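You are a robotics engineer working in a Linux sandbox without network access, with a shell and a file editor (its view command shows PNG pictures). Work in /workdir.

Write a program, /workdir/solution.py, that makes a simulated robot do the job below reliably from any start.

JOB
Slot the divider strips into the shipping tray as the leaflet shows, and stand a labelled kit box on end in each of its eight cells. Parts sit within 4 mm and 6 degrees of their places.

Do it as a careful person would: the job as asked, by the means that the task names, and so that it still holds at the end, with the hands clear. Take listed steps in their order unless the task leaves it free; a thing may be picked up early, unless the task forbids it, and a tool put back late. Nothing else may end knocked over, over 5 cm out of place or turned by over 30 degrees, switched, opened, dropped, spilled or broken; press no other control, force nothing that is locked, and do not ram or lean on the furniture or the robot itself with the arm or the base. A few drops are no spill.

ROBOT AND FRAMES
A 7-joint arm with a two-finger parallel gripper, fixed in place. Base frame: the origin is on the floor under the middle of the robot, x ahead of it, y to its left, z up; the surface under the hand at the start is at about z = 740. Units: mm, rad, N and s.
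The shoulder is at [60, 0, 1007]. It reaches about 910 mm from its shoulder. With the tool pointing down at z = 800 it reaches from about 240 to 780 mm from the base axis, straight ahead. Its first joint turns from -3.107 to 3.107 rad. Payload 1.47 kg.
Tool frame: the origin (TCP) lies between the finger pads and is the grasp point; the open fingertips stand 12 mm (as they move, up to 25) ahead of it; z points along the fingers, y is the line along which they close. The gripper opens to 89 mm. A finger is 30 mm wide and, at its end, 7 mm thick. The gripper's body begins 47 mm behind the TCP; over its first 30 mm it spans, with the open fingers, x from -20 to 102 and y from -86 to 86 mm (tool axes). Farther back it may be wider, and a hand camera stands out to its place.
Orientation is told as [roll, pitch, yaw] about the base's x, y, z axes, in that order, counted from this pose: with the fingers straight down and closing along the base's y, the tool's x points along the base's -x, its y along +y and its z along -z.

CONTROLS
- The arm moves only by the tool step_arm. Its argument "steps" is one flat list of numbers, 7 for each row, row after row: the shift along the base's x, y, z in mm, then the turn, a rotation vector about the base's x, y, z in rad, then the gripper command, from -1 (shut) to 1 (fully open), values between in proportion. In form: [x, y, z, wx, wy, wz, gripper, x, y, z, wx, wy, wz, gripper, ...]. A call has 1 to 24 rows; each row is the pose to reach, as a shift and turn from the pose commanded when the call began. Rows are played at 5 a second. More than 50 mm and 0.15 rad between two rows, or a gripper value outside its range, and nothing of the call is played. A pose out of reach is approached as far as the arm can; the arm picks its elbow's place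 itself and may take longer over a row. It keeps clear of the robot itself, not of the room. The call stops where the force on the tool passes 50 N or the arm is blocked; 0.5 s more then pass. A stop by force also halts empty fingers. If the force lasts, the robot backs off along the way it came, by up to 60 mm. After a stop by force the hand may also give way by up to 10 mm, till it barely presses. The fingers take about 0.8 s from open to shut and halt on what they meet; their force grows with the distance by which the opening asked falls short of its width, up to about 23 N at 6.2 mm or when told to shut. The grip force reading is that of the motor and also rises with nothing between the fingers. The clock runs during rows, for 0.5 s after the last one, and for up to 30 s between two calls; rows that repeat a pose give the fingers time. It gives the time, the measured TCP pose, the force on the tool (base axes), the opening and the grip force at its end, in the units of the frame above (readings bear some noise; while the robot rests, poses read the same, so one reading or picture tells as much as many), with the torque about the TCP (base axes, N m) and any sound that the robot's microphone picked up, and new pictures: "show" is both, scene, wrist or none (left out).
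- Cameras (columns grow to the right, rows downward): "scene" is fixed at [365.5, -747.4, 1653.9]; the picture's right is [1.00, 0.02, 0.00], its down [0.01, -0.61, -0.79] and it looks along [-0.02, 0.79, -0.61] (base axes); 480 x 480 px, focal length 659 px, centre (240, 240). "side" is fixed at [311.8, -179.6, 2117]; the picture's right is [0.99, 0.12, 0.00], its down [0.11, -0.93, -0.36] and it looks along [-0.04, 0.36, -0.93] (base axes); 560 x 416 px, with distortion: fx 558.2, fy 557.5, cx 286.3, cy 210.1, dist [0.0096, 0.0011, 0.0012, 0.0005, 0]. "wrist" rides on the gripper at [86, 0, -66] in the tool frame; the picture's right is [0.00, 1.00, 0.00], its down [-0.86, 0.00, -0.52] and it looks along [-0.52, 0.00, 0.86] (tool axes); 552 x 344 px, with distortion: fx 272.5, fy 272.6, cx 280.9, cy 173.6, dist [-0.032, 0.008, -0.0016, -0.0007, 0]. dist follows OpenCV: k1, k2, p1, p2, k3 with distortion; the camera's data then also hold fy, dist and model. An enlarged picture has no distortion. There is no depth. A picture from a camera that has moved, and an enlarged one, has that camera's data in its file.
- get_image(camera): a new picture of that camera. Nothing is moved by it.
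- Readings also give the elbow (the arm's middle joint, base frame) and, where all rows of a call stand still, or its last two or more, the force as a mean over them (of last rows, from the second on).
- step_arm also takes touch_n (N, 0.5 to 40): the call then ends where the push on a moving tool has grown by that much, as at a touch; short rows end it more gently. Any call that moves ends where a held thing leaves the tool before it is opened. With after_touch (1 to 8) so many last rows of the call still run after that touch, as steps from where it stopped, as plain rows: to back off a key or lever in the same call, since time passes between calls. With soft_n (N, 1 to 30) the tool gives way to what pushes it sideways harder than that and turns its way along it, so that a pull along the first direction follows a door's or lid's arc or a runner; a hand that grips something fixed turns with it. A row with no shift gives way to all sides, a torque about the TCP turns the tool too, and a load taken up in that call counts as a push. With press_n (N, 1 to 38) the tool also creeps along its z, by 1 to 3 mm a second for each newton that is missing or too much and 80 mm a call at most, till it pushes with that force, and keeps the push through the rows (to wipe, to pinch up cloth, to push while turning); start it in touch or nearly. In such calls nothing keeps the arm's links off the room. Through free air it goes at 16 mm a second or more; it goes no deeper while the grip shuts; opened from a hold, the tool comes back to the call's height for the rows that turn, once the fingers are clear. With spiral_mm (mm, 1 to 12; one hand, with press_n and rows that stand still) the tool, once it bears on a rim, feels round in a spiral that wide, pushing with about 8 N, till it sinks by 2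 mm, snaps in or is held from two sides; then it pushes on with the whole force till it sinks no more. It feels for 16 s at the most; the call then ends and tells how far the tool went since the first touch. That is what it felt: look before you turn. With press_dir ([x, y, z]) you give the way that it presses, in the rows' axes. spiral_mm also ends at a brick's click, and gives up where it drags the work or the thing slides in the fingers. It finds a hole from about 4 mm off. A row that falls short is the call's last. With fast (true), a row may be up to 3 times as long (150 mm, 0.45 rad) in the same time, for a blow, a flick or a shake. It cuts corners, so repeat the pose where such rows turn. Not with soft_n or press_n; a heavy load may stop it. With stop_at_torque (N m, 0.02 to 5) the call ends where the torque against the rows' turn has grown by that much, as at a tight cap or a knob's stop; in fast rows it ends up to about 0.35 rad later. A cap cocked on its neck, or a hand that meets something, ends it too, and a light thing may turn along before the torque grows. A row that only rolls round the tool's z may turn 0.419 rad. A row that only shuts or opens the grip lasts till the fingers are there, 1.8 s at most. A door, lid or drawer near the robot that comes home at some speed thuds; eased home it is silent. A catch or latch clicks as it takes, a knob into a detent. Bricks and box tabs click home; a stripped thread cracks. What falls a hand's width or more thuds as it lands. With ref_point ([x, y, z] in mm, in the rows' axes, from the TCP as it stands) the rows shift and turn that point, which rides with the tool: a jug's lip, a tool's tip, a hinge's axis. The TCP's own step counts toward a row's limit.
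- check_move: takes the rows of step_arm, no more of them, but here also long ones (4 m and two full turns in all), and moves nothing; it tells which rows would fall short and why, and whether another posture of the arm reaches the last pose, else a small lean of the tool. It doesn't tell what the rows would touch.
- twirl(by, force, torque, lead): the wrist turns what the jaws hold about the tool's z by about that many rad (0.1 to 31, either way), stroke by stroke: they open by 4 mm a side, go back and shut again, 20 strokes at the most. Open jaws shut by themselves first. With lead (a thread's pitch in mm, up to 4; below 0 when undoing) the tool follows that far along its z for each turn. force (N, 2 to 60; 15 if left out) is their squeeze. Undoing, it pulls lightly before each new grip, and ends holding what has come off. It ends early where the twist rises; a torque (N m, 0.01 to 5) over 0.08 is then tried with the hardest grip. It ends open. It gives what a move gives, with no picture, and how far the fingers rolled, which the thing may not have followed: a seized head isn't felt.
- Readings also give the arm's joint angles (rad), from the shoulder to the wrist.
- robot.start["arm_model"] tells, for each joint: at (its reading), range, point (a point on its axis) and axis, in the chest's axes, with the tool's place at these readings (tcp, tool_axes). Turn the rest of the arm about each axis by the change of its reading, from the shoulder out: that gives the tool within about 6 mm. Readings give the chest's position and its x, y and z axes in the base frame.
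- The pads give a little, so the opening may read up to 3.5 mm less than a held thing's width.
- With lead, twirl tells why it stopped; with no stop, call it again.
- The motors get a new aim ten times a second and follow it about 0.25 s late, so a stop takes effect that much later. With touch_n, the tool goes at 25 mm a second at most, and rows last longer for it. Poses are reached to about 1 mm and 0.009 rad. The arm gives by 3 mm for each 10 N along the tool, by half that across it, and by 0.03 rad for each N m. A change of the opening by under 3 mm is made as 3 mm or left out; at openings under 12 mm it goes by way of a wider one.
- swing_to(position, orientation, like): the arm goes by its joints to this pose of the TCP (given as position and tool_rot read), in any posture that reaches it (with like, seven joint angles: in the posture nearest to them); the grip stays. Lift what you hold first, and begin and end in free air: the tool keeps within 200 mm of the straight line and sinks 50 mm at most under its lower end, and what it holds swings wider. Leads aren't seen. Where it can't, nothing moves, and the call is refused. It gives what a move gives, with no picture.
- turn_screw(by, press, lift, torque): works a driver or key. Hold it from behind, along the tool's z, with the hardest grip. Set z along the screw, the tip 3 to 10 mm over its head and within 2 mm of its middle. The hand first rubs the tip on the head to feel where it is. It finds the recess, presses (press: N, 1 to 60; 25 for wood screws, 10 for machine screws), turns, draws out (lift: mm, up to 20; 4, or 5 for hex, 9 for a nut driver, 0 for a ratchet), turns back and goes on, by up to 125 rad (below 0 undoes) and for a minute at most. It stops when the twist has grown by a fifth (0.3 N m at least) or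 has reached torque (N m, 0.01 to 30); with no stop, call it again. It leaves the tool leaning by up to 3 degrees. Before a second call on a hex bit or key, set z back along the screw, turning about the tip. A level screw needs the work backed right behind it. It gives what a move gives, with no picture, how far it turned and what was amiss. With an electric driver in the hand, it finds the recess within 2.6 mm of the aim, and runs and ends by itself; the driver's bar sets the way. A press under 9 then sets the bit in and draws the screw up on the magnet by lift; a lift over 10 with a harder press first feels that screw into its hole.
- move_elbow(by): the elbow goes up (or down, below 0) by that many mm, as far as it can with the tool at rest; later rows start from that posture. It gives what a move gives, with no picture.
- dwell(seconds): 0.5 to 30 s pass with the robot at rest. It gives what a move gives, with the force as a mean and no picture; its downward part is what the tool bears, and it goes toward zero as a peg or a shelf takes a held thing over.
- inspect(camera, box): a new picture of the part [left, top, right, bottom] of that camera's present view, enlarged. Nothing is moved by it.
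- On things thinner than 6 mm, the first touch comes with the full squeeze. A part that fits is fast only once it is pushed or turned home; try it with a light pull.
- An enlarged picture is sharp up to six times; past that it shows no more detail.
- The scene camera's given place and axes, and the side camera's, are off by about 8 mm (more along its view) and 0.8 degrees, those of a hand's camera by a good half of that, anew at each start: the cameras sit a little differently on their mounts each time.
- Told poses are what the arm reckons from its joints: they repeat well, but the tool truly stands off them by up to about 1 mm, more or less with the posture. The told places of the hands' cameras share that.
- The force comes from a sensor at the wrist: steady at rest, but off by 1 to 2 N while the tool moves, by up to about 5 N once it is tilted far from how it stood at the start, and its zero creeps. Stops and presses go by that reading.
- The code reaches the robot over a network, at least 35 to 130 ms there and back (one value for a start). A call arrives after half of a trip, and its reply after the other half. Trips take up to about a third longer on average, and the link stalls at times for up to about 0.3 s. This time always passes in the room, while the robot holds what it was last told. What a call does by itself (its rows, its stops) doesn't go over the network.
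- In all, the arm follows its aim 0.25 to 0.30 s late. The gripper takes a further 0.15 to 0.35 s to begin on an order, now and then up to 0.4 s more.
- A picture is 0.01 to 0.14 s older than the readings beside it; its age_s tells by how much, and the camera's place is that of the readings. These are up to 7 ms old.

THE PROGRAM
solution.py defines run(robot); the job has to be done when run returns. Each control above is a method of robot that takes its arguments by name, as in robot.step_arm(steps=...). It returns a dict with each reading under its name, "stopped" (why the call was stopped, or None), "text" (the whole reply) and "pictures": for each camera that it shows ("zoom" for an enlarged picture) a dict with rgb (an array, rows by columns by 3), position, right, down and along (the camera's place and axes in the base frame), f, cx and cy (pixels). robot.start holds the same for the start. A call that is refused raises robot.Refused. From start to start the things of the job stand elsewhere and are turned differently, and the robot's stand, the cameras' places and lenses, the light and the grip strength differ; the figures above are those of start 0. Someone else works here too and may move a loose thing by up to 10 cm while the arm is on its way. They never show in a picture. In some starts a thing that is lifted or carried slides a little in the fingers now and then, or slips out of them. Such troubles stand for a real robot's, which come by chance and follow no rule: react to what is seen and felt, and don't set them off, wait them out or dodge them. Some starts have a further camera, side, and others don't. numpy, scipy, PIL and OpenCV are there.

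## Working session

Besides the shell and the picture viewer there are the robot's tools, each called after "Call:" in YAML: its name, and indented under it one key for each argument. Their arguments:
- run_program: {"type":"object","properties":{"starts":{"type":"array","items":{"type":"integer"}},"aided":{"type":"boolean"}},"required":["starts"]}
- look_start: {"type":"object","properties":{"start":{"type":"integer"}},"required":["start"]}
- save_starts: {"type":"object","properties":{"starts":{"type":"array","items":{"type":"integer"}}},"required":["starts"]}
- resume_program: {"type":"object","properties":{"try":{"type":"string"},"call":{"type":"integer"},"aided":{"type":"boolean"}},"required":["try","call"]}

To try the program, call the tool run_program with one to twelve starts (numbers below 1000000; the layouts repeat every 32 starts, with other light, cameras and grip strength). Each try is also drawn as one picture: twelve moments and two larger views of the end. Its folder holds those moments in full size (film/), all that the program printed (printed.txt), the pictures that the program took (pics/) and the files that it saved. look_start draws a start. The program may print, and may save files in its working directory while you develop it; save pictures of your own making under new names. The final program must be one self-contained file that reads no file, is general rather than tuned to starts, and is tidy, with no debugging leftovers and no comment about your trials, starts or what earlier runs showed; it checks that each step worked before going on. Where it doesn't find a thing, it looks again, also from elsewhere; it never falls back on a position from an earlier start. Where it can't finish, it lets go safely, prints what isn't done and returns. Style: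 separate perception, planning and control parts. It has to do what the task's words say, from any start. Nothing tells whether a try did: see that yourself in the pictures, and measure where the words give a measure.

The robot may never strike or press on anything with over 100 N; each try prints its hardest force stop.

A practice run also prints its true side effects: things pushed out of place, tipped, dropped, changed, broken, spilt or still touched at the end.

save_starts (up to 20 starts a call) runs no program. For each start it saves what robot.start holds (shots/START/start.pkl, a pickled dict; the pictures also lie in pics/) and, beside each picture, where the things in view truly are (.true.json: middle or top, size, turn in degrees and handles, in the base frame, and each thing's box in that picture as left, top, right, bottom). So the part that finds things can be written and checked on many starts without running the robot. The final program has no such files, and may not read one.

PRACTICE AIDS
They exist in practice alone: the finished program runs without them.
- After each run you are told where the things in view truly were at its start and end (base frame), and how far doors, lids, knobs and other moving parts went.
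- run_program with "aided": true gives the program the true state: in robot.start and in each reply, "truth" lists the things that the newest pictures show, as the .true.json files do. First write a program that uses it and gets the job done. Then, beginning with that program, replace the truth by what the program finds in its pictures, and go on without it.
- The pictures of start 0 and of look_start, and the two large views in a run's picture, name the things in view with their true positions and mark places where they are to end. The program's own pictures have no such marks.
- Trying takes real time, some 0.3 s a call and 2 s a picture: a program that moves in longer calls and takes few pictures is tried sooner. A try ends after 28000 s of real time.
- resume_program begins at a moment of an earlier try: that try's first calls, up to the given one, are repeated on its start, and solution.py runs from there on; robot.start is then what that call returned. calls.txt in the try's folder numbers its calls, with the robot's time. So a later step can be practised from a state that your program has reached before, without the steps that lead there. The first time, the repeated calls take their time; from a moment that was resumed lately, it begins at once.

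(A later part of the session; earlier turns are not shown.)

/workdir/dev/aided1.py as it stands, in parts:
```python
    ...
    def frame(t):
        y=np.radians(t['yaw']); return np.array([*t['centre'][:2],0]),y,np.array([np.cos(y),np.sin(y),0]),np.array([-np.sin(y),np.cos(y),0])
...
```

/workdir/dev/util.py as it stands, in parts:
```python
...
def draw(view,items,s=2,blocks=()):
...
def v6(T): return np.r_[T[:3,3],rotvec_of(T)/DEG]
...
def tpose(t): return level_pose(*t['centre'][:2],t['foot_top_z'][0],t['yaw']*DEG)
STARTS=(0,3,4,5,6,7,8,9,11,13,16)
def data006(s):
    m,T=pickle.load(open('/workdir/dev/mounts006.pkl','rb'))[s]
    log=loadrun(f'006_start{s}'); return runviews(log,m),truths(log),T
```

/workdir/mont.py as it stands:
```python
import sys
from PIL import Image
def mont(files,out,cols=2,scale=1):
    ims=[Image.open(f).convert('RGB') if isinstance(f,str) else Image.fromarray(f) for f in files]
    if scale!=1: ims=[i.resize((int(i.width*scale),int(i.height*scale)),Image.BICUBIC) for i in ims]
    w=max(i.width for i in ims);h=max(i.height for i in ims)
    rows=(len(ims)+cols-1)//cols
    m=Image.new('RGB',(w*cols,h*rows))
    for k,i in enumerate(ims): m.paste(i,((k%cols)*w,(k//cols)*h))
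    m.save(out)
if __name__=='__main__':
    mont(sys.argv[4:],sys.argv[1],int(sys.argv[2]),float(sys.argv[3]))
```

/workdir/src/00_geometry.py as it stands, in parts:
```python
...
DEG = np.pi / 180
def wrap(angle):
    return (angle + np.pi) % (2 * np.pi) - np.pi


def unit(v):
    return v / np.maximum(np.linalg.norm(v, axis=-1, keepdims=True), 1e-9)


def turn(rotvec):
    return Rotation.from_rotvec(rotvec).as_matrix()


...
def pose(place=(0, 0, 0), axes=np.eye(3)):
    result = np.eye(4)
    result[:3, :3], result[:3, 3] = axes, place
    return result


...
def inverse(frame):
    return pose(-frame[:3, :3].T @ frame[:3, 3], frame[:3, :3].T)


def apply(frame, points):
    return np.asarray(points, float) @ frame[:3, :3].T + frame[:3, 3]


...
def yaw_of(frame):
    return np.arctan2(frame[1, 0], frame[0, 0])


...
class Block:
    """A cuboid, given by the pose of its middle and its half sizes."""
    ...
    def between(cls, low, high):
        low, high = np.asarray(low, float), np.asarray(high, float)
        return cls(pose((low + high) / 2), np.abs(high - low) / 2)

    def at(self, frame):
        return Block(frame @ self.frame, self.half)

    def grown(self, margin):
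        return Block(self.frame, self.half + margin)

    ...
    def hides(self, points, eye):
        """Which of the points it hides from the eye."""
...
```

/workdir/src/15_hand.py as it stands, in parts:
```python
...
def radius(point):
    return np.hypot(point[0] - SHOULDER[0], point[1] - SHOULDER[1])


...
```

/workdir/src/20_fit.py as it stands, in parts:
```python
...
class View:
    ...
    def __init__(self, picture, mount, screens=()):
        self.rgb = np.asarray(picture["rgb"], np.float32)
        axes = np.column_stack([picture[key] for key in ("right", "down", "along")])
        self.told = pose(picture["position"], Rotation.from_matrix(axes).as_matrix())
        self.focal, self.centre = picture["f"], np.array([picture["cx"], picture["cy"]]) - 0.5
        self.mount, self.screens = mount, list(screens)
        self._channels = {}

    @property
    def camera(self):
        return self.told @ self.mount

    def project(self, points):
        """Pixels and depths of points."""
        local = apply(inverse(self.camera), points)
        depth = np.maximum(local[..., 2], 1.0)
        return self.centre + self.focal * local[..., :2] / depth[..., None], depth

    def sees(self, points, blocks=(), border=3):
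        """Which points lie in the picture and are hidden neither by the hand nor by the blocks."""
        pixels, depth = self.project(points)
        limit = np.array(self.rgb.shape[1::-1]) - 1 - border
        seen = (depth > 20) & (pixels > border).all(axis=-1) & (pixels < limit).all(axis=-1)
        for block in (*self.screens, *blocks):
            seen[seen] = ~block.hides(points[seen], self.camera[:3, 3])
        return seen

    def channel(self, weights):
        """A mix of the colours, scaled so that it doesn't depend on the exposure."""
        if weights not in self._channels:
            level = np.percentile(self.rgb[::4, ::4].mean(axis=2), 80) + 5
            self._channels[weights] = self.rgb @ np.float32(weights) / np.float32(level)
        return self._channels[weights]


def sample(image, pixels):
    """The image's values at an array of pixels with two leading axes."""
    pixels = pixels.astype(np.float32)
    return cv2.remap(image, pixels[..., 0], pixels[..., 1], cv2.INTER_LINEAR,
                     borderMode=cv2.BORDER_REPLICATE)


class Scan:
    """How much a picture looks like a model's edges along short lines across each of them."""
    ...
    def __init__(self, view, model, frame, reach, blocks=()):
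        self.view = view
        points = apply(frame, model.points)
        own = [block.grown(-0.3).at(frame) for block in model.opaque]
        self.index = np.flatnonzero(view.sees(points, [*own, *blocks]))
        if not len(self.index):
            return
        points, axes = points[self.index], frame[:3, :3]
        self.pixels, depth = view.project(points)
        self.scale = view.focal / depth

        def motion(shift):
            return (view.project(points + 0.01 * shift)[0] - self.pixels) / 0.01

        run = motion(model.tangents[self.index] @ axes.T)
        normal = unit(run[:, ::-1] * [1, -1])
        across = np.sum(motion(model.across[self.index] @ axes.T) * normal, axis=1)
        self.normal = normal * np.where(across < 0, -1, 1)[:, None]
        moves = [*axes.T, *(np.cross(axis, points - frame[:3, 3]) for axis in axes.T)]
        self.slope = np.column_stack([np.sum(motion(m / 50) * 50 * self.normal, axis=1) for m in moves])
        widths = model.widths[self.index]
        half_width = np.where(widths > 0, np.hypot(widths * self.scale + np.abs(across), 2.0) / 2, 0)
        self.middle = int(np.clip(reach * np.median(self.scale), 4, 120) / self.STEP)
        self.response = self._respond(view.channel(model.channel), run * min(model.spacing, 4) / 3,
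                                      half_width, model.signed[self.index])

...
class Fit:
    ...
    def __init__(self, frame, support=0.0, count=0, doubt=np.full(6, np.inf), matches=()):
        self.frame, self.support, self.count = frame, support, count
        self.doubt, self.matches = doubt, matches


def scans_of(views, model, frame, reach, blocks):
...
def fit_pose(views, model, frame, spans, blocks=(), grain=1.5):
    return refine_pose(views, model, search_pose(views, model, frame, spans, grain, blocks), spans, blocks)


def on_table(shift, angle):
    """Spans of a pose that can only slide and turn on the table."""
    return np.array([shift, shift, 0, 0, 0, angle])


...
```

View /workdir/viz/a.png

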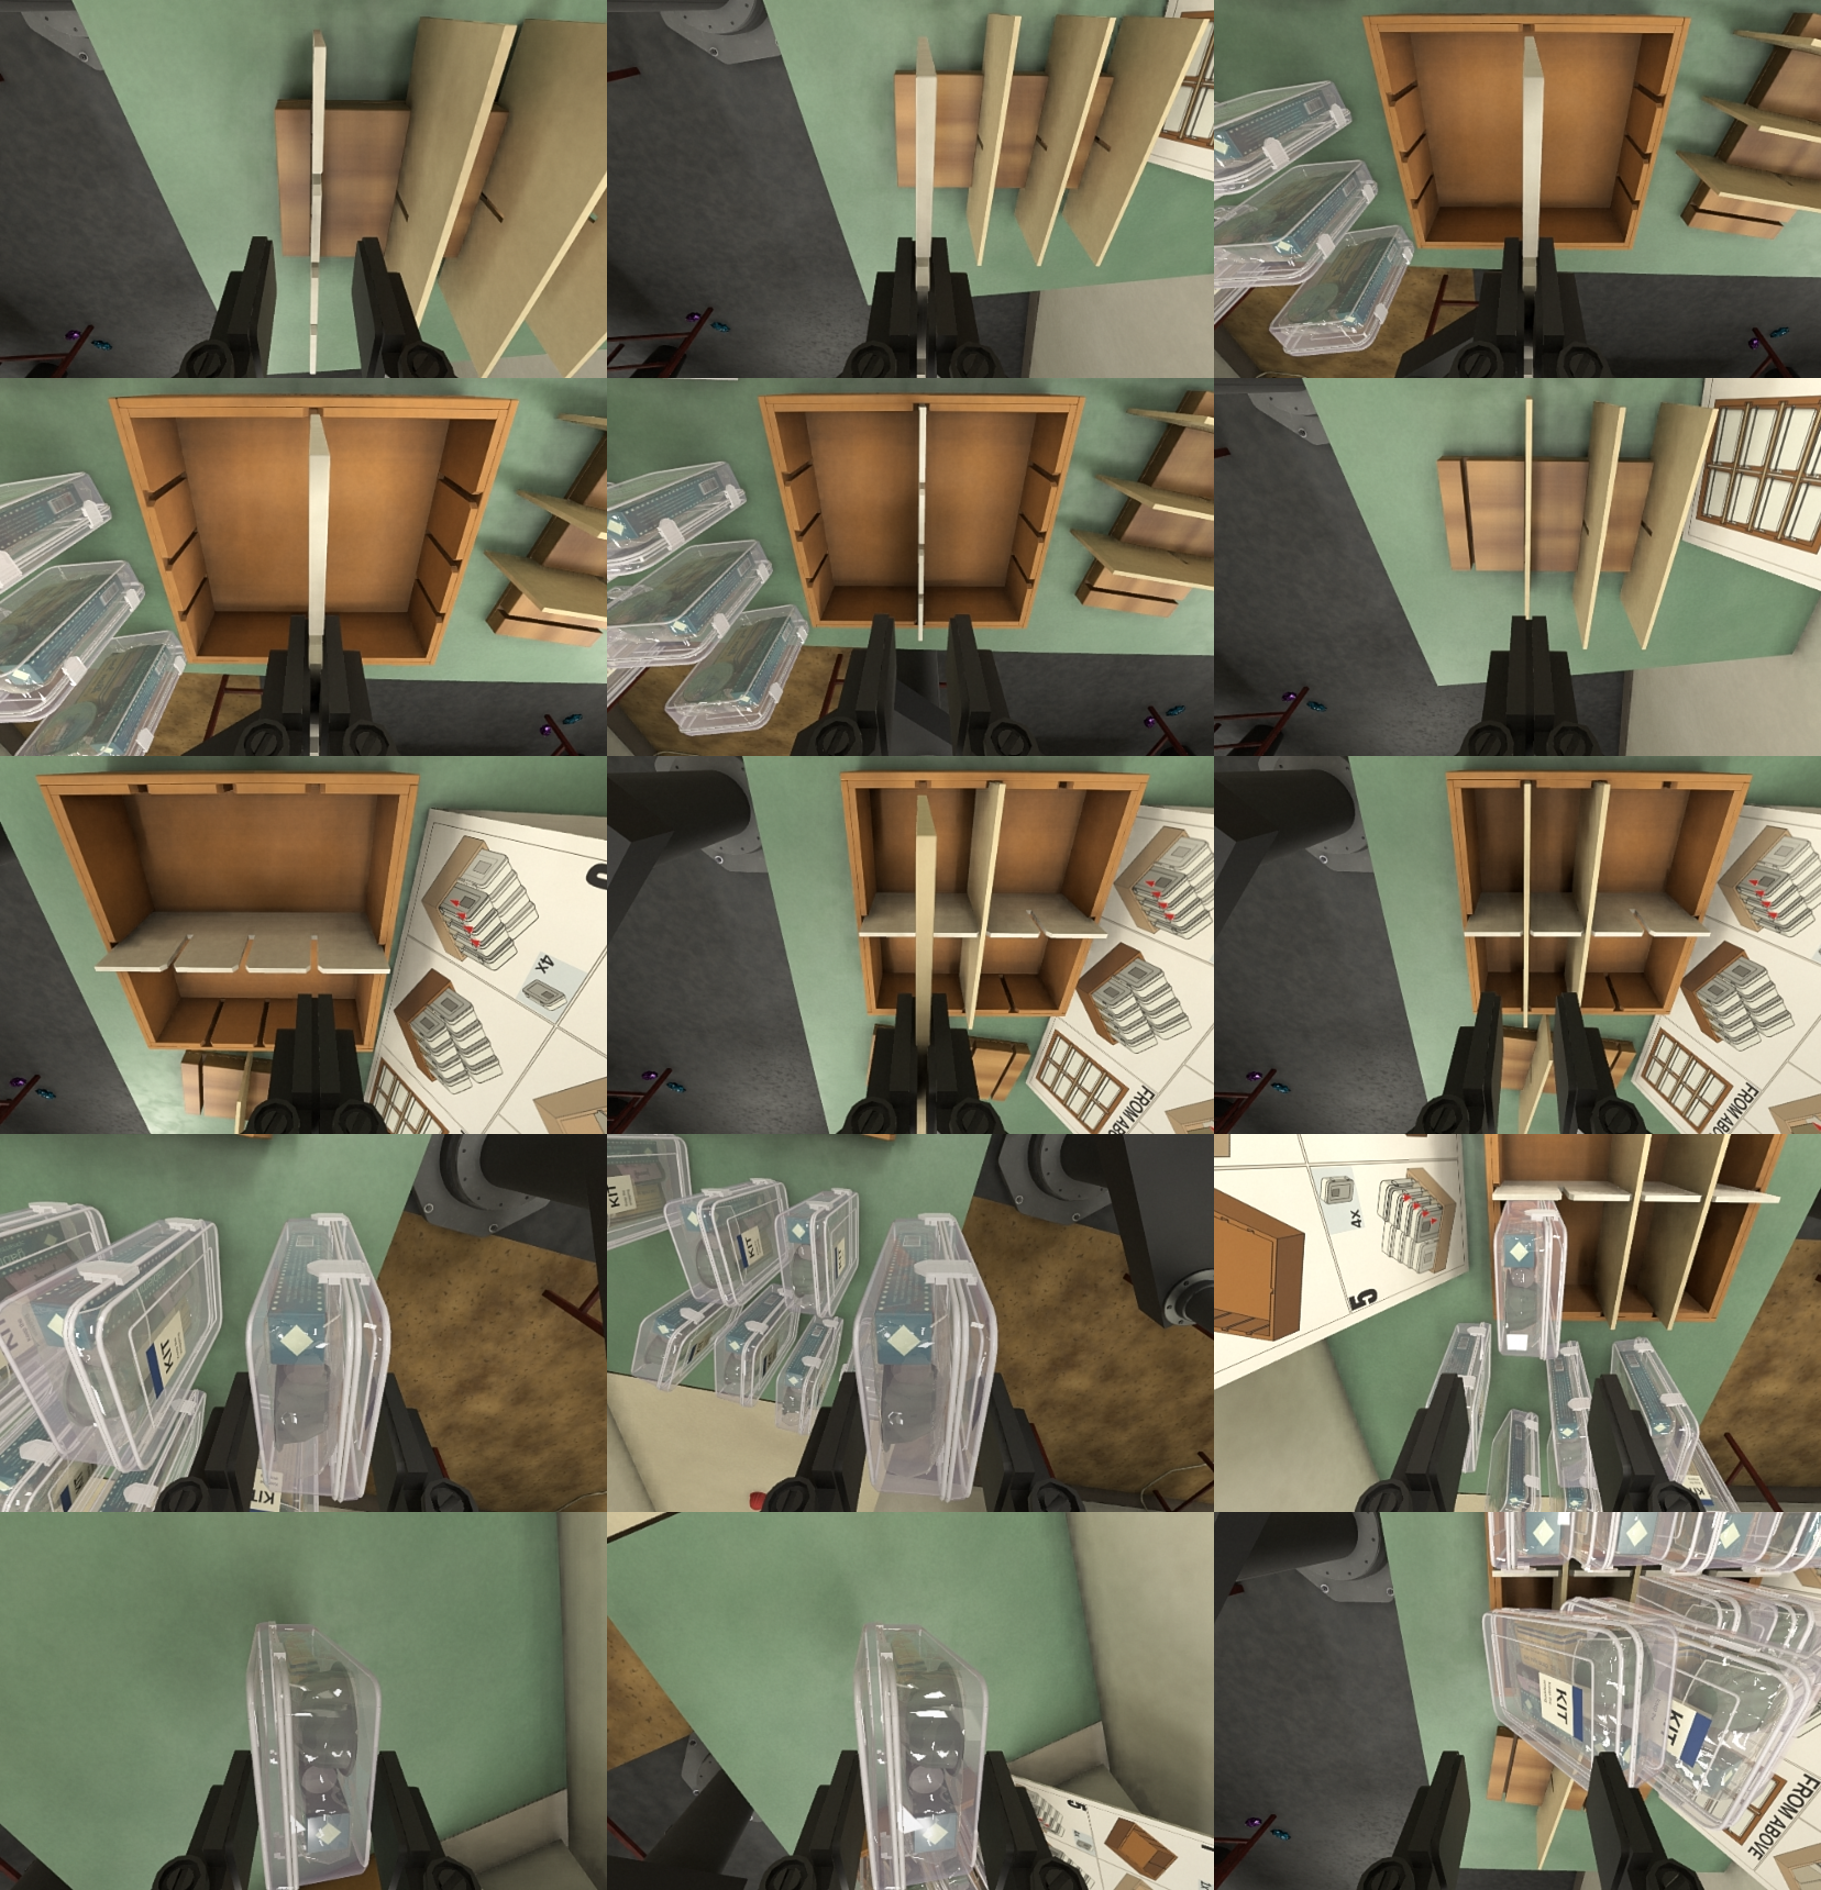

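```bash
cd /workdir && cat > src/10_models.py <<'E'
# ======================================================================================
# Part models. A part's origin is the middle of its foot, x runs along it and z points up.
# ======================================================================================

TABLE = 740.0                     # height of the table top
TRAY_SIZE = (230.0, 216.0, 70.0)
WALL = 10.0                       # tray wall with its grooved liner
FLOOR = 5.0                       # tray floor, and the bottom of the holder's slots
PITCH = 50.0                      # from one cross strip to the next
GREY = (0.3, 0.4, 0.3)
EDGE, EITHER, BEAD = range(3)     # brighter on its inward side; brighter on either side; a bright line


class Model:
    """What a part looks like: points on its edges and bright lines, and the blocks that hide them.

    `channel` weighs red, green and blue so that the part stands out bright.
    """

    def __init__(self, name, size, channel, spacing):
        self.name, self.size = name, np.asarray(size, float)
        self.channel, self.spacing = tuple(channel), spacing
        self.hull = Block(pose(Z * self.size[2] / 2), self.size / 2)
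        self.opaque, self.straights = [], []
        self.points, self.tangents, self.across = (np.zeros((0, 3)) for _ in range(3))
        self.widths, self.kinds = np.zeros(0), np.zeros(0, int)

    def add(self, kind, corners, across=(0, 0, 0), width=0.0):
        """A line through the corners. `across` points inward from an edge, or draws a bead out sideways."""
        corners = np.asarray(corners, float)
        lengths = np.linalg.norm(np.diff(corners, axis=0), axis=1)
        marks = np.concatenate([[0], np.cumsum(lengths)])
        count = max(3, int(round(marks[-1] / self.spacing)))
        where = (np.arange(count) + 0.5) / count * marks[-1]
        piece = np.searchsorted(marks, where) - 1
        tangents = unit(np.diff(corners, axis=0))[piece]
        self.points = np.vstack([self.points, corners[piece] + tangents * (where - marks[piece])[:, None]])
        self.tangents = np.vstack([self.tangents, tangents])
        self.across = np.vstack([self.across, np.tile(across, (count, 1))])
        self.widths = np.append(self.widths, np.full(count, width))
        self.kinds = np.append(self.kinds, np.full(count, kind))
        self.straights += [corners[k:k + 2] for k in np.flatnonzero(lengths > 30)]


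def tray_model():
    model = Model("tray", TRAY_SIZE, (1.3, -0.5, -0.3), 4.0)
    height = Z * TRAY_SIZE[2]
    for out, along, grooves in ((X, Y, (-PITCH, 0, PITCH)), (Y, X, (0,))):
        half_out, half_along = model.hull.half @ out, model.hull.half @ along
        for side in (out, -out):
            outer, inner = side * half_out + height, side * (half_out - WALL) + height
            reach = along * half_along
            model.add(EDGE, [outer - reach, outer + reach], -side)
            stops = [WALL - half_along - 4, *grooves, half_along - WALL + 4]
            for a, b in zip(stops, stops[1:]):
                model.add(EDGE, [inner + along * (a + 7), inner + along * (b - 7)], side)
            model.opaque.append(Block.between(inner - reach - height, outer + reach))
    return model


def strip_model(name, length, upper_slots, lower_slots):
    model = Model(name, (length, 4.0, 88.0), GREY, 4.0)
    model.opaque.append(model.hull)
    end, face, top = length / 2, 2.0, 88.0
    stops = [-end - 6, *upper_slots, end + 6]
    for side in (-1, 1):
        y, x = side * face, side * end
        for a, b in zip(stops, stops[1:]):
            model.add(EDGE, [(a + 7, y, top), (b - 7, y, top)], -side * Y)
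        model.add(EDGE, [(x, -0.6, top), (x, 0.6, top)], -side * X)
        model.add(EITHER, [(x, -0.6, 0), (x, 0.6, 0)])
        model.add(EITHER, [(-end, y, top), (-end, y, 0), (end, y, 0), (end, y, top)])
        for slots, low, high in ((upper_slots, top / 2, top - 4), (lower_slots, 4, top / 2)):
            for slot, flank in itertools.product(slots, (-2.75, 2.75)):
                model.add(EITHER, [(slot + flank, y, low), (slot + flank, y, high)])
    return model


def rounded_ring(y, left, right, bottom, top, bend):
    """The corners of a rounded rectangle across the y axis."""
    middles = [(right - bend, top - bend), (left + bend, top - bend),
               (left + bend, bottom + bend), (right - bend, bottom + bend)]
    ring = [(x + bend * np.cos(angle), y, z + bend * np.sin(angle))
            for quarter, (x, z) in enumerate(middles)
            for angle in (quarter + np.linspace(0, 1, 5)) * np.pi / 2]
    return ring + ring[:1]


def box_model():
    """A clear box with its lid and label toward -y, and a carton with a pale diamond inside."""
    model = Model("kit box", (98.0, 42.0, 150.0), (0.5, 0.0, 0.5), 4.0)
    model.opaque.append(Block.between((-40, -17, -2), (38, 17, 131)))
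    model.add(BEAD, rounded_ring(20.1, -42.6, 40.4, 5.1, 144.9, 8.8), width=1.7)
    model.add(BEAD, rounded_ring(-10.4, -47.8, 46.1, 0.2, 149.8, 13.5), 2 * Y, width=2.0)
    model.add(BEAD, rounded_ring(-19.6, -46.3, 44.1, 1.8, 148.2, 11.4), width=2.5)
    model.add(BEAD, rounded_ring(-20.2, -31.7, 29.5, 18.5, 131.5, 2.0), width=1.2)
    diamond, tips = np.array([28.3, 6.7, 132.6]), [X, Y, -X, -Y, X]
    for a, b in zip(tips, tips[1:]):
        model.add(EDGE, [diamond + 6.1 * a, diamond + 6.1 * b], -unit(a + b))
    return model


def leaflet_model():
    """An A3 board that leans back; its origin is the middle of its lower edge."""
    model = Model("leaflet", (420.0, 4.0, 297.0), GREY, 10.0)
    lean = pose(axes=turn(-27 * DEG * X))
    corners = apply(lean, [(-210, 0, 0), (210, 0, 0), (210, 0, 297), (-210, 0, 297), (-210, 0, 0)])
    model.hull = model.hull.at(lean @ pose(2 * Y))
    model.opaque.append(model.hull)
    for a, b in zip(corners, corners[1:]):
        model.add(EDGE, [a, b], unit(model.hull.frame[:3, 3] - (a + b) / 2))
    return model


TRAY, BOX, LEAFLET = tray_model(), box_model(), leaflet_model()
WHITE = strip_model("white strip", 203.0, (-PITCH, 0, PITCH), ())
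BEIGE = strip_model("beige strip", 217.0, (), (0,))


E
python3 - <<'E'
s=open('/workdir/src/20_fit.py').read()
s=s.replace("half_width, model.signed[self.index])","half_width, model.kinds[self.index] != EITHER)")
open('/workdir/src/20_fit.py','w').write(s)
E
cat > src/25_find.py <<'E'
# ======================================================================================
# Perception: finding parts whose place isn't known
# ======================================================================================

class EdgeMap:
    """A picture's straight edges, and for each direction where it has edges and bright lines."""

    DIRECTIONS = 16
    CHANCE = 0.3   # a response that speaks neither for nor against a guess

    def __init__(self, view, channel):
        self.view = view
        image = view.channel(channel)
        lines = cv2.createLineSegmentDetector().detect(np.uint8(np.clip(image * 140, 0, 255)))[0]
        lines = np.zeros((0, 2, 2)) if lines is None else lines.reshape(-1, 2, 2)
        self.lines = lines[np.linalg.norm(lines[:, 1] - lines[:, 0], axis=1) > 16]
        dy, dx = (ndimage.gaussian_filter(image, 0.9, order=order) for order in ((1, 0), (0, 1)))
        slope, way = np.hypot(dx, dy), np.arctan2(dy, dx)
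        angles = np.arange(self.DIRECTIONS, dtype=np.float32) * np.float32(2 * np.pi / self.DIRECTIONS)
        edges = [slope / (slope + Scan.CONTRAST) * (np.cos(way - angle) > 0.95) for angle in angles]
        near = [cv2.warpAffine(edge, np.float32([[1, 0, 1.5 * np.cos(angle)], [0, 1, 1.5 * np.sin(angle)]]),
                               image.shape[::-1]) for edge, angle in zip(edges, angles)]
        half = self.DIRECTIONS // 2
        kinds = [edges, np.maximum(edges, np.roll(edges, half, axis=0)),
                 np.sqrt(np.multiply(near, np.roll(near, half, axis=0)))]
        maps = [[cv2.blur(cv2.dilate(layer, np.ones((5, 5))), (3, 3)) for layer in kind] for kind in kinds]
        self.maps = np.int8((np.array(maps) - self.CHANCE) * 100) * np.int8(view.open_pixels())

    def score(self, model, chosen, frames):
        """How much the picture speaks for each of many poses, going by the chosen model points."""
        local = np.float32(inverse(self.view.camera) @ frames)
        x, y, depth = np.moveaxis(local[:, :3, :3] @ np.float32(model.points[chosen].T) + local[:, :3, 3:], 1, 0)
        depth = np.maximum(depth, 1)
        x, y = x / depth, y / depth

        def in_picture(vectors):
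            turned = local[:, :3, :3] @ np.float32(vectors[chosen].T)
            return turned[:, 0] - x * turned[:, 2], turned[:, 1] - y * turned[:, 2]

        (run_x, run_y), (in_x, in_y) = in_picture(model.tangents), in_picture(model.across)
        normal = np.arctan2(-run_x, run_y) + np.float32(np.pi) * (run_y * in_x < run_x * in_y)
        way = np.rint(normal * (self.DIRECTIONS / 2 / np.pi)).astype(int) % self.DIRECTIONS
        rows, columns = (np.clip(np.rint(value * self.view.focal + centre), 0, size - 1).astype(int)
                         for value, centre, size in zip((y, x), self.view.centre[::-1], self.maps.shape[2:]))
        return self.maps[model.kinds[chosen], way, rows, columns].sum(axis=1) / (100 * len(chosen))


def level_guesses(edge_map, model, attitude):
    """Poses that lay a level edge of the model, turned and shifted on the level, on a line of the picture."""
    guesses = []
    for start, end in apply(attitude, model.straights):
        if abs(end[2] - start[2]) > 1 or start[2] < (attitude @ model.hull.frame)[2, 3]:
            continue
        length = np.linalg.norm(end - start)
        lines = edge_map.view.on_level(edge_map.lines, start[2])
        lines = np.concatenate([lines, lines[:, ::-1]])
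        runs = lines[:, 1] - lines[:, 0]
        lack = length - np.linalg.norm(runs, axis=1)
        keep = (lack > -25) & (lack < 0.7 * length)
        yaws = np.arctan2(runs[keep, 1], runs[keep, 0]) - np.arctan2(*(end - start)[1::-1])
        moves = np.tile(np.eye(4), (len(yaws), 1, 1))
        moves[:, :2, :2] = np.moveaxis([[np.cos(yaws), -np.sin(yaws)], [np.sin(yaws), np.cos(yaws)]], 2, 0)
        for share in (-0.5, 0, 0.5):
            middles = lines[keep].mean(axis=1) + share * lack[keep, None] * unit(runs[keep])
            moves[:, :3, 3] = middles - moves[:, :3, :3] @ ((start + end) / 2)
            guesses.append(moves @ attitude)
    return np.concatenate(guesses)


def best_guesses(views, model, guesses, chosen, count):
    """The best of many guessed poses, no two of them alike."""
    chosen = chosen[::len(chosen) // 90 + 1]
    scores = np.zeros(len(guesses))
    for view, first in itertools.product(views, range(0, len(guesses), 4000)):
        scores[first:first + 4000] += view.edges(model.channel).score(model, chosen, guesses[first:first + 4000])
    corners = guesses[:, :3, :3] @ model.hull.corners().T + guesses[:, :3, 3:]
    best = []
    while len(best) < count and np.any(scores > 0):
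        k = np.argmax(scores)
        best.append(guesses[k])
        scores[np.linalg.norm(corners - corners[k], axis=1).max(axis=1) < 14] = 0
    return best


def find_resting(views, model, attitude, count, blocks=(), wanted=None):
    """Fits of a model that rests in a known attitude at a known height, best first.

    `wanted` tells for an array of middles which of them are of interest.
    """
    guesses = np.concatenate([level_guesses(view.edges(model.channel), model, attitude) for view in views])
    if wanted:
        guesses = guesses[wanted((guesses @ model.hull.frame)[:, :3, 3])]
    heights = apply(attitude, model.points)[:, 2]
    upper = np.flatnonzero(heights > heights.max() - 0.15 * np.ptp(heights))
    spans = np.abs(np.kron(np.eye(2), attitude[:3, :3].T)) @ on_table(7, 3 * DEG)
    fits = [fit_pose(views, model, guess, np.round(spans, 6), blocks, 2.0)
            for guess in best_guesses(views, model, guesses, upper, count)]
    return sorted(fits, key=lambda fit: -fit.merit)


E
python3 - <<'E'
s=open('/workdir/src/20_fit.py').read()
s=s.replace("        self._channels = {}\n","        self._channels, self._edges = {}, {}\n")
s=s.replace('''    def sees(self''','''    def rays(self, pixels):
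        flat = (pixels - self.centre) / self.focal
        return np.concatenate([flat, np.ones_like(flat[..., :1])], axis=-1) @ self.camera[:3, :3].T

    def on_level(self, pixels, height):
        """Where the pixels' rays meet a level plane."""
        rays, eye = self.rays(pixels), self.camera[:3, 3]
        return eye + rays * (height - eye[2]) / np.minimum(rays[..., 2:], -1e-3)

    def open_pixels(self):
        """A mask of the pixels that the hand doesn't hide, less the picture's border."""
        mask = np.zeros(self.rgb.shape[:2], np.uint8)
        mask[2:-2, 2:-2] = 1
        for block in self.screens:
            cv2.fillConvexPoly(mask, cv2.convexHull(np.int32(self.project(block.corners())[0])), 0)
        return mask > 0

    def sees(self''')
s=s.replace('''        return self._channels[weights]
''','''        return self._channels[weights]

    def edges(self, weights):
        if weights not in self._edges:
            self._edges[weights] = EdgeMap(self, weights)
        return self._edges[weights]
''')
s=s.replace('''        self.doubt, self.matches = doubt, matches
''','''        self.doubt, self.matches = doubt, matches
        self.merit = count * (support - 0.25)
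''')
open('/workdir/src/20_fit.py','w').write(s)
E
cd dev; cat > t5.py <<'E'
from util import *
import time
cv2.setNumThreads(1)
def err(F,TT,key,sym):
    best=None
    for t in TT:
        if key in t['name']:
            d=inverse(tpose(t))@F; a=wrap(yaw_of(d)*sym)/sym/DEG
            e=(round(d[0,3],1),round(d[1,3],1),round(a,1))
            if best is None or np.hypot(*e[:2])<np.hypot(*best[:2]): best=e
    return best
which=sys.argv[1]
for s in STARTS:
    V,TT,T=data006(s); V=V[:11]
    M,z,n,key,sym={'t':(TRAY,740,4,'tray',2),'l':(LEAFLET,740,4,'leaflet',1),'b':(BOX,740,36,'kit',1),'s':(BEIGE,745,20,'beige',2),'w':(WHITE,745,20,'white',2)}[which]
    t0=time.time(); fits=find_resting(V,M,pose(Z*z),n)
    keep=[]
    for f in fits:
        if all(np.linalg.norm(f.frame[:3,3]-g.frame[:3,3])>30 for g in keep): keep.append(f)
    print(s,'%.1fs'%(time.time()-t0),' | '.join('%.2f %d '%(f.support,f.count)+('%g,%g,%g'%err(f.frame,TT,key,sym) if which!='b' else 'ok' if np.abs(err(f.frame,TT,key,sym)).max()<2.5 else 'BAD') for f in keep[:{'b':10,'s':6,'w':4}.get(which,2)]))
E
(python3 t5.py b > /tmp/b.txt 2>&1 &  python3 t5.py l; python3 t5.py t; wait; cat /tmp/b.txt)
```

```text
0 1.2s 0.25 35 -738.4,-392.9,-91 | 0.23 54 -700.6,-344.7,176.7
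3 1.1s 0.14 20 -840.1,-189.1,-91 | 0.17 36 -844.8,-365.3,178.8
4 1.0s 0.36 62 -38.2,-60.5,-179.9 | 0.26 133 -129.6,-182.8,178.8
5 1.1s 0.27 57 -193.8,-46.6,179.9 | 0.26 49 -56.8,-46.8,179.9
6 1.2s 0.21 68 -565.3,-301.1,-179.1 | 0.16 47 -276.4,-445.6,-1
7 1.1s 0.38 73 -72.4,-32.9,-179.7 | 0.30 67 -199.7,-33.3,-179.8
8 1.1s 0.18 24 -840.9,-221.2,-91.1 | 0.15 64 101.2,-231.7,178.8
9 1.1s 0.15 29 -762.9,-412.5,-178.3 | 0.17 47 304.8,-267.7,-178.1
11 1.1s 0.19 43 -744.3,-357,-179.2 | 0.13 33 327.5,-226.6,-179
13 1.1s 0.13 21 -729.3,-87.8,-89 | 0.12 21 -836.8,-389.3,-179.1
16 1.0s 0.19 25 -764.1,-237.9,-89.1 | 0.17 23 -762.5,-349.9,-89.1
0 0.9s 
3 1.0s 
4 1.0s 
5 0.9s 
6 0.9s 
7 1.1s 
8 1.1s 
9 1.0s 
11 1.0s 
13 1.0s 
16 1.0s 
0 5.1s 0.67 1117 ok | 0.70 1033 ok | 0.74 731 ok | 0.71 705 ok | 0.55 600 ok | 0.57 550 ok | 0.64 438 ok | 0.51 529 ok | 0.38 600 BAD | 0.25 484 BAD
3 4.7s 0.67 932 ok | 0.64 881 ok | 0.59 885 ok | 0.61 750 ok | 0.66 607 ok | 0.67 590 ok | 0.57 575 ok | 0.49 651 ok | 0.34 466 BAD | 0.33 440 BAD
4 5.4s 0.75 1255 ok | 0.68 1161 ok | 0.75 780 ok | 0.65 873 ok | 0.70 659 ok | 0.63 744 ok | 0.60 781 ok | 0.68 448 ok | 0.36 625 BAD | 0.36 533 BAD
5 4.8s 0.71 1067 ok | 0.65 972 ok | 0.60 869 ok | 0.63 701 ok | 0.63 678 ok | 0.64 538 ok | 0.63 529 ok | 0.51 651 ok | 0.39 589 BAD | 0.30 493 BAD
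6 5.2s 0.78 1135 ok | 0.73 1158 ok | 0.74 1010 ok | 0.69 821 ok | 0.64 917 ok | 0.73 663 ok | 0.68 646 ok | 0.71 486 ok | 0.39 604 BAD | 0.36 540 BAD
7 5.2s 0.82 943 ok | 0.68 1199 ok | 0.69 996 ok | 0.76 663 ok | 0.65 771 ok | 0.66 750 ok | 0.62 794 ok | 0.71 502 ok | 0.40 636 BAD | 0.38 673 BAD
8 5.4s 0.67 1139 ok | 0.66 943 ok | 0.65 877 ok | 0.70 767 ok | 0.69 717 ok | 0.63 771 ok | 0.62 727 ok | 0.68 586 ok | 0.41 417 BAD | 0.34 530 BAD
9 5.1s 0.68 1048 ok | 0.70 895 ok | 0.68 800 ok | 0.61 904 ok | 0.63 799 ok | 0.73 500 ok | 0.68 556 ok | 0.67 565 ok | 0.33 525 BAD | 0.31 474 BAD
11 4.9s 0.63 1084 ok | 0.69 915 ok | 0.68 772 ok | 0.70 565 ok | 0.60 651 ok | 0.56 676 ok | 0.50 642 ok | 0.54 462 ok | 0.33 565 BAD | 0.28 343 BAD
13 4.7s 0.70 964 ok | 0.58 903 ok | 0.60 853 ok | 0.68 646 ok | 0.64 463 ok | 0.65 447 ok | 0.52 631 ok | 0.46 637 ok | 0.35 537 BAD | 0.29 406 BAD
16 4.7s 0.66 1098 ok | 0.69 771 ok | 0.60 886 ok | 0.58 755 ok | 0.62 610 ok | 0.64 525 ok | 0.54 582 ok | 0.50 612 ok | 0.33 496 BAD | 0.28 444 BAD<string>:584: RuntimeWarning: invalid value encountered in divide
```

```bash
cd /workdir && python3 - <<'E'
s=open('/workdir/src/25_find.py').read()
s=s.replace('''def level_guesses(''','''def seen_from_above(model, frame, points):
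    """Which of the model's points lie on its upper side."""
    above = apply(frame, points) + 10 * Z
    hidden = np.zeros(len(above), bool)
    for block in model.opaque:
        hidden |= block.grown(9).at(frame).hides(above, frame[:3, 3] + 1e5 * Z)
    return ~hidden


def level_guesses(''')
s=s.replace('''    guesses = []
    for start, end in apply(attitude, model.straights):
        if abs(end[2] - start[2]) > 1 or start[2] < (attitude @ model.hull.frame)[2, 3]:
''','''    guesses = []
    upper = seen_from_above(model, attitude, np.mean(model.straights, axis=1))
    for start, end in apply(attitude, model.straights)[upper]:
        if abs(end[2] - start[2]) > 1:
''')
s=s.replace('''    heights = apply(attitude, model.points)[:, 2]
    upper = np.flatnonzero(heights > heights.max() - 0.15 * np.ptp(heights))
''','''    upper = np.flatnonzero(seen_from_above(model, attitude, model.points))
''')
open('/workdir/src/25_find.py','w').write(s)
s=open('/workdir/src/10_models.py').read()
s=s.replace('''    model.hull = model.hull.at(lean @ pose(2 * Y))
    model.opaque.append(model.hull)
''','''    model.hull = model.hull.at(lean)
''')
open('/workdir/src/10_models.py','w').write(s)
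E
cd dev; ( (python3 t5.py s; python3 t5.py w) > /tmp/b.txt 2>&1 &  python3 t5.py l; python3 t5.py t; wait; cat /tmp/b.txt)
```

```text
0 1.3s 0.76 253 -1,-95.4,-0.2 | 0.54 164 78.5,-95.7,-0.2
3 1.1s 0.76 219 0.3,-94.8,0.2 | 0.58 114 -720.2,-94.6,89
4 1.1s 0.76 223 0.9,-93.3,-0 | 0.63 181 -35.9,-93.2,-0
5 1.1s 0.73 207 -0.2,-93.3,-0 | 0.72 176 110.9,-93.3,0
6 1.2s 0.75 199 0.5,-93.4,0.1 | 0.60 167 -36.1,-93.4,0.1
7 1.2s 0.83 253 -1.5,-92.5,0.1 | 0.60 180 -90.8,-92.6,0
8 1.2s 0.49 147 0.8,-93.7,0.6 | 0.42 194 62.2,-442,-1
9 1.2s 0.87 248 -0.7,-94.1,-0.2 | 0.73 174 110.9,-94.3,-0.1
11 1.2s 0.65 218 -0.3,-94.8,0.1 | 0.57 168 111,-94.4,0.1
13 1.1s 0.77 215 -1.3,-94,-0 | 0.66 197 -38.2,-93.8,-0.1
16 1.1s 0.78 213 0.3,-92.8,-0.3 | 0.57 166 -34.7,-92.7,-0.3
0 4.2s 0.98 2487 -0.4,-0.4,-0.1
3 3.8s 0.88 2226 0.2,-0.5,0.4
4 4.8s 0.93 2339 1.2,1.4,0
5 4.4s 0.94 2324 -0.1,0.4,0.1
6 4.4s 0.91 2229 0.4,0.9,-0.5
7 5.0s 0.93 2296 -0.6,1,-0.3
8 5.1s 0.78 2015 0.8,1,-0.4
9 4.6s 0.91 2311 -0.1,-0.5,-0.4
11 4.3s 0.90 2233 -0.3,0,0
13 3.8s 0.93 2261 -0.3,0.4,0.5
16 4.2s 0.88 2194 1,0.8,-0.5
0 2.6s 0.77 865 -0.8,-0,0.4 | 0.77 790 -1,-0,0.4 | 0.74 822 -0.6,0.1,0.5 | 0.54 625 -35.2,-0.2,0.3 | 0.47 520 52.2,0.6,0.6 | 0.46 487 -51.1,-0.3,0.5
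3 2.5s 0.79 773 0.3,-0.5,-0.4 | 0.78 747 -0.3,-0.3,-0.3 | 0.76 563 0.2,0.1,-0.4 | 0.50 563 -41.2,-0.3,-0.4 | 0.46 520 -34,-0.1,-0.3 | 0.31 412 -536.9,-22.2,8
4 2.8s 0.88 885 1.8,0.8,0.2 | 0.84 795 1,0.9,0.2 | 0.71 882 8.4,-59.1,0.2 | 0.50 770 -243.9,-117.4,14 | 0.48 716 -49.8,-59.3,0.2 | 0.45 645 -470.1,-90.8,23.6
5 2.6s 0.79 819 0.5,0.3,-0.2 | 0.74 574 -0,-0.2,-0.3 | 0.71 575 0.2,-0.2,-0.2 | 0.64 608 6.8,-60.1,-0.3 | 0.52 649 -62.6,0.6,-0.1 | 0.46 491 -59.5,-59.7,-0.1
6 2.6s 0.76 747 0.2,0.3,0.2 | 0.69 825 7,-59.8,0.1 | 0.76 662 -0.1,0.7,0.2 | 0.49 739 -237,-118.2,19.2 | 0.49 561 -42,0.2,0.1 | 0.45 583 -483.9,-187.5,25.2
7 2.7s 0.82 768 -0.3,0.9,0.1 | 0.74 876 6.7,-58.8,0.2 | 0.58 704 -30.2,-59,0.1 | 0.49 762 -332.6,-0.1,4.7 | 0.52 663 -60.7,-59.1,0.2 | 0.48 707 -311,-80.5,4.6
8 2.8s 0.71 666 0.6,1.3,-0.6 | 0.61 732 0.2,0.8,-0.6 | 0.47 823 -245.5,-44.6,10.4 | 0.47 636 -31.4,1.1,-0.6 | 0.49 561 39.1,1.1,-0 | 0.40 684 -287.2,-51.6,9.5
9 2.6s 0.73 869 -0.1,-0.3,-0.3 | 0.68 689 0,-0.1,-0.3 | 0.67 652 -0.3,-1,-0.3 | 0.47 627 -44.4,-0,-0.3 | 0.44 641 -271.5,-17.5,-32.9 | 0.37 422 -43.5,-0.8,-0.3
11 2.6s 0.81 862 -0,-0,0 | 0.75 919 0.8,0.3,0.1 | 0.74 762 0.1,0.7,0.1 | 0.66 801 -5.8,-59.7,0.1 | 0.51 592 28.8,-59.5,0.1 | 0.45 602 -51.4,-59.8,0.2
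13 2.5s 0.81 765 -0.2,0.2,-0.1 | 0.74 683 -0.6,0.6,-0 | 0.75 553 -0.2,0.3,-0.1 | 0.60 543 6.8,-59.7,-0 | 0.51 604 -49.1,0.3,0 | 0.27 418 -296.4,-21.1,6.7
16 2.6s 0.60 624 0.8,0.3,-0 | 0.63 491 0.3,0.2,-0 | 0.61 473 0.7,-0.4,-0 | 0.38 613 -337.8,5.2,-32.4 | 0.37 515 -481.6,127,-22.7 | 0.36 471 -526.4,134.8,-24.1
0 5.0s 0.75 679 -0.8,0.2,0.3 | 0.60 704 -8.3,119.7,0.4 | 0.60 649 -8.8,179.7,0.4 | 0.53 617 6.1,60.1,0.5
3 4.8s 0.70 726 -6.7,59.8,-0.4 | 0.62 642 -0.1,-0.1,-0.4 | 0.61 628 -6.5,120,-0.3 | 0.56 435 -6.5,180,-0.4
4 5.9s 0.76 1028 1.1,0.4,0.2 | 0.79 857 -6.8,60.4,0.2 | 0.69 669 -6.5,120.4,0.2 | 0.52 830 -245.1,-58.2,14
5 4.8s 0.70 776 -5.7,180,-0.2 | 0.72 709 0.3,-0,-0.3 | 0.67 549 -5.9,119.9,-0.3 | 0.51 655 -62.7,180,-0
6 5.1s 0.72 910 -0.8,0.2,0.1 | 0.63 632 -7.7,60.3,0.2 | 0.61 561 -7.6,120.3,0.2 | 0.56 623 48.4,0.1,-0.1
7 5.3s 0.79 979 -0,1.5,0.1 | 0.70 701 -7.8,61.3,-0 | 0.50 752 -315.8,-20.7,4.6 | 0.57 584 49.4,1.7,0.2
8 5.5s 0.66 881 -0.3,0.5,-0.5 | 0.60 739 7.5,60.6,-0.3 | 0.48 723 -53.6,1.2,-0.9 | 0.45 817 -249.3,14.1,9.9
9 5.0s 0.76 738 -0.4,-0.8,-0.3 | 0.58 711 -6.6,179.1,-0.3 | 0.55 560 -6.9,119,-0.3 | 0.53 549 -6.9,59.2,-0.3
11 5.2s 0.74 943 0.2,0.3,0.1 | 0.69 792 -7.6,120.2,0 | 0.61 651 -7.4,180.3,0 | 0.55 687 -7.4,60.3,0.1
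13 4.9s 0.69 641 -0.4,0.5,-0.1 | 0.60 573 -7.5,120.5,-0 | 0.55 404 6.5,180.6,-0.1 | 0.38 437 -43.7,120.6,0.2
16 4.8s 0.61 593 0.9,0.2,-0.1 | 0.56 449 -6,60.1,-0.1 | 0.50 532 -5.6,179.6,-0.3 | 0.51 420 -5.7,120.6,0.1
```

```bash
cd /workdir/dev && cat > t6.py <<'E'
from util import *
ims=[]
for s in (4,7,8,6):
    V,TT,T=data006(s)
    S=[t for t in TT if 'divider' in t['name']]
    Ms=[WHITE if 'white' in t['name'] else BEIGE for t in S]
    fits=[]
    for t,M in zip(S,Ms):
        bl=[m.hull.at(tpose(u)) for u,m in zip(S,Ms) if u is not t]
        f=fit_pose(V[:11],M,tpose(t),on_table(4,2*DEG),bl); fits.append((M,f))
        col=[]
        for v in V[:11]:
            P=apply(f.frame,[(x,0,88) for x in (-90,-75,-65,-35,-25,-15,15,25,35,65,75,90)]); P=P[v.sees(P,bl)]
            if len(P): col+=list(sample(v.rgb,v.project(P)[0][None])[0])
        col=np.median(col,0)
        print(s,M.name,round(radius(f.frame[:3,3])),round(f.support,2),f.count,col,round(col[2]/col[0],2))
    for k,(M,f) in ((11,fits[0]),(12,fits[-1])):
        g=fit_pose([V[k]],M,f.frame,on_table(4,2*DEG)); print('   close',g.support,g.count,v6(inverse(f.frame)@g.frame),g.doubt)
    vs=sorted(V[:7],key=lambda v:np.linalg.norm(v.camera[:2,3]-fits[2][1].frame[:2,3]))[:3]
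    ims+=[draw(v,fits,1.15) for v in vs]
mont(ims,'/workdir/viz/b.png',3)
E
python3 t6.py
```

```text
4 white strip 537 0.76 1026 [214.5  201.79 180.57] 0.84
4 beige strip 591 0.88 883 [201.77 180.67 141.12] 0.7
4 beige strip 646 0.84 793 [203.97 182.94 143.25] 0.7
4 beige strip 702 0.84 581 [205.99 186.25 146.24] 0.71
   close 0.9893238434163701 278 [ 0.06 -0.08  0.    0.    0.    0.01] [0.31 0.05 0.   0.   0.   0.  ]
   close 0.9496124031007752 245 [-0.46 -0.17  0.    0.    0.    0.03] [0.16 0.06 0.   0.   0.   0.  ]
7 white strip 534 0.8 983 [254.16 252.69 240.57] 0.95
7 beige strip 582 0.82 768 [246.59 232.59 190.89] 0.77
7 beige strip 632 0.87 693 [244.15 229.45 188.36] 0.77
7 beige strip 684 0.82 652 [238.55 225.41 183.38] 0.77
   close 0.987603305785124 239 [ 0.24 -0.65  0.    0.    0.    0.04] [0.34 0.05 0.   0.   0.   0.  ]
   close 0.9961538461538462 259 [ 0.85 -0.27  0.    0.    0.   -0.09] [0.29 0.05 0.   0.   0.   0.  ]
8 white strip 540 0.71 923 [200.12 184.67 160.79] 0.8
8 beige strip 594 0.63 753 [190.87 169.47 130.4 ] 0.68
8 beige strip 648 0.7 666 [184.5  163.46 125.01] 0.68
8 beige strip 704 0.68 571 [183.14 163.62 125.77] 0.69
   close 1.0 282 [ 1.    0.12  0.    0.    0.   -0.05] [0.32 0.05 0.   0.   0.   0.  ]
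   close 0.8527131782945736 220 [0.42 0.5  0.   0.   0.   0.3 ] [0.17 0.07 0.   0.   0.   0.  ]
6 white strip 547 0.72 914 [254.88 254.56 246.31] 0.97
6 beige strip 603 0.76 747 [255.   253.74 215.88] 0.85
6 beige strip 659 0.76 664 [254.75 253.68 213.6 ] 0.84
6 beige strip 716 0.76 513 [252.27 238.34 198.82] 0.79
   close 0.864963503649635 237 [ 0.52 -0.19  0.    0.    0.    0.04] [0.3  0.06 0.   0.   0.   0.  ]
   close 0.9224806201550387 238 [ 0.04 -0.35  0.    0.    0.   -0.17] [0.12 0.06 0.   0.   0.   0.  ]
```

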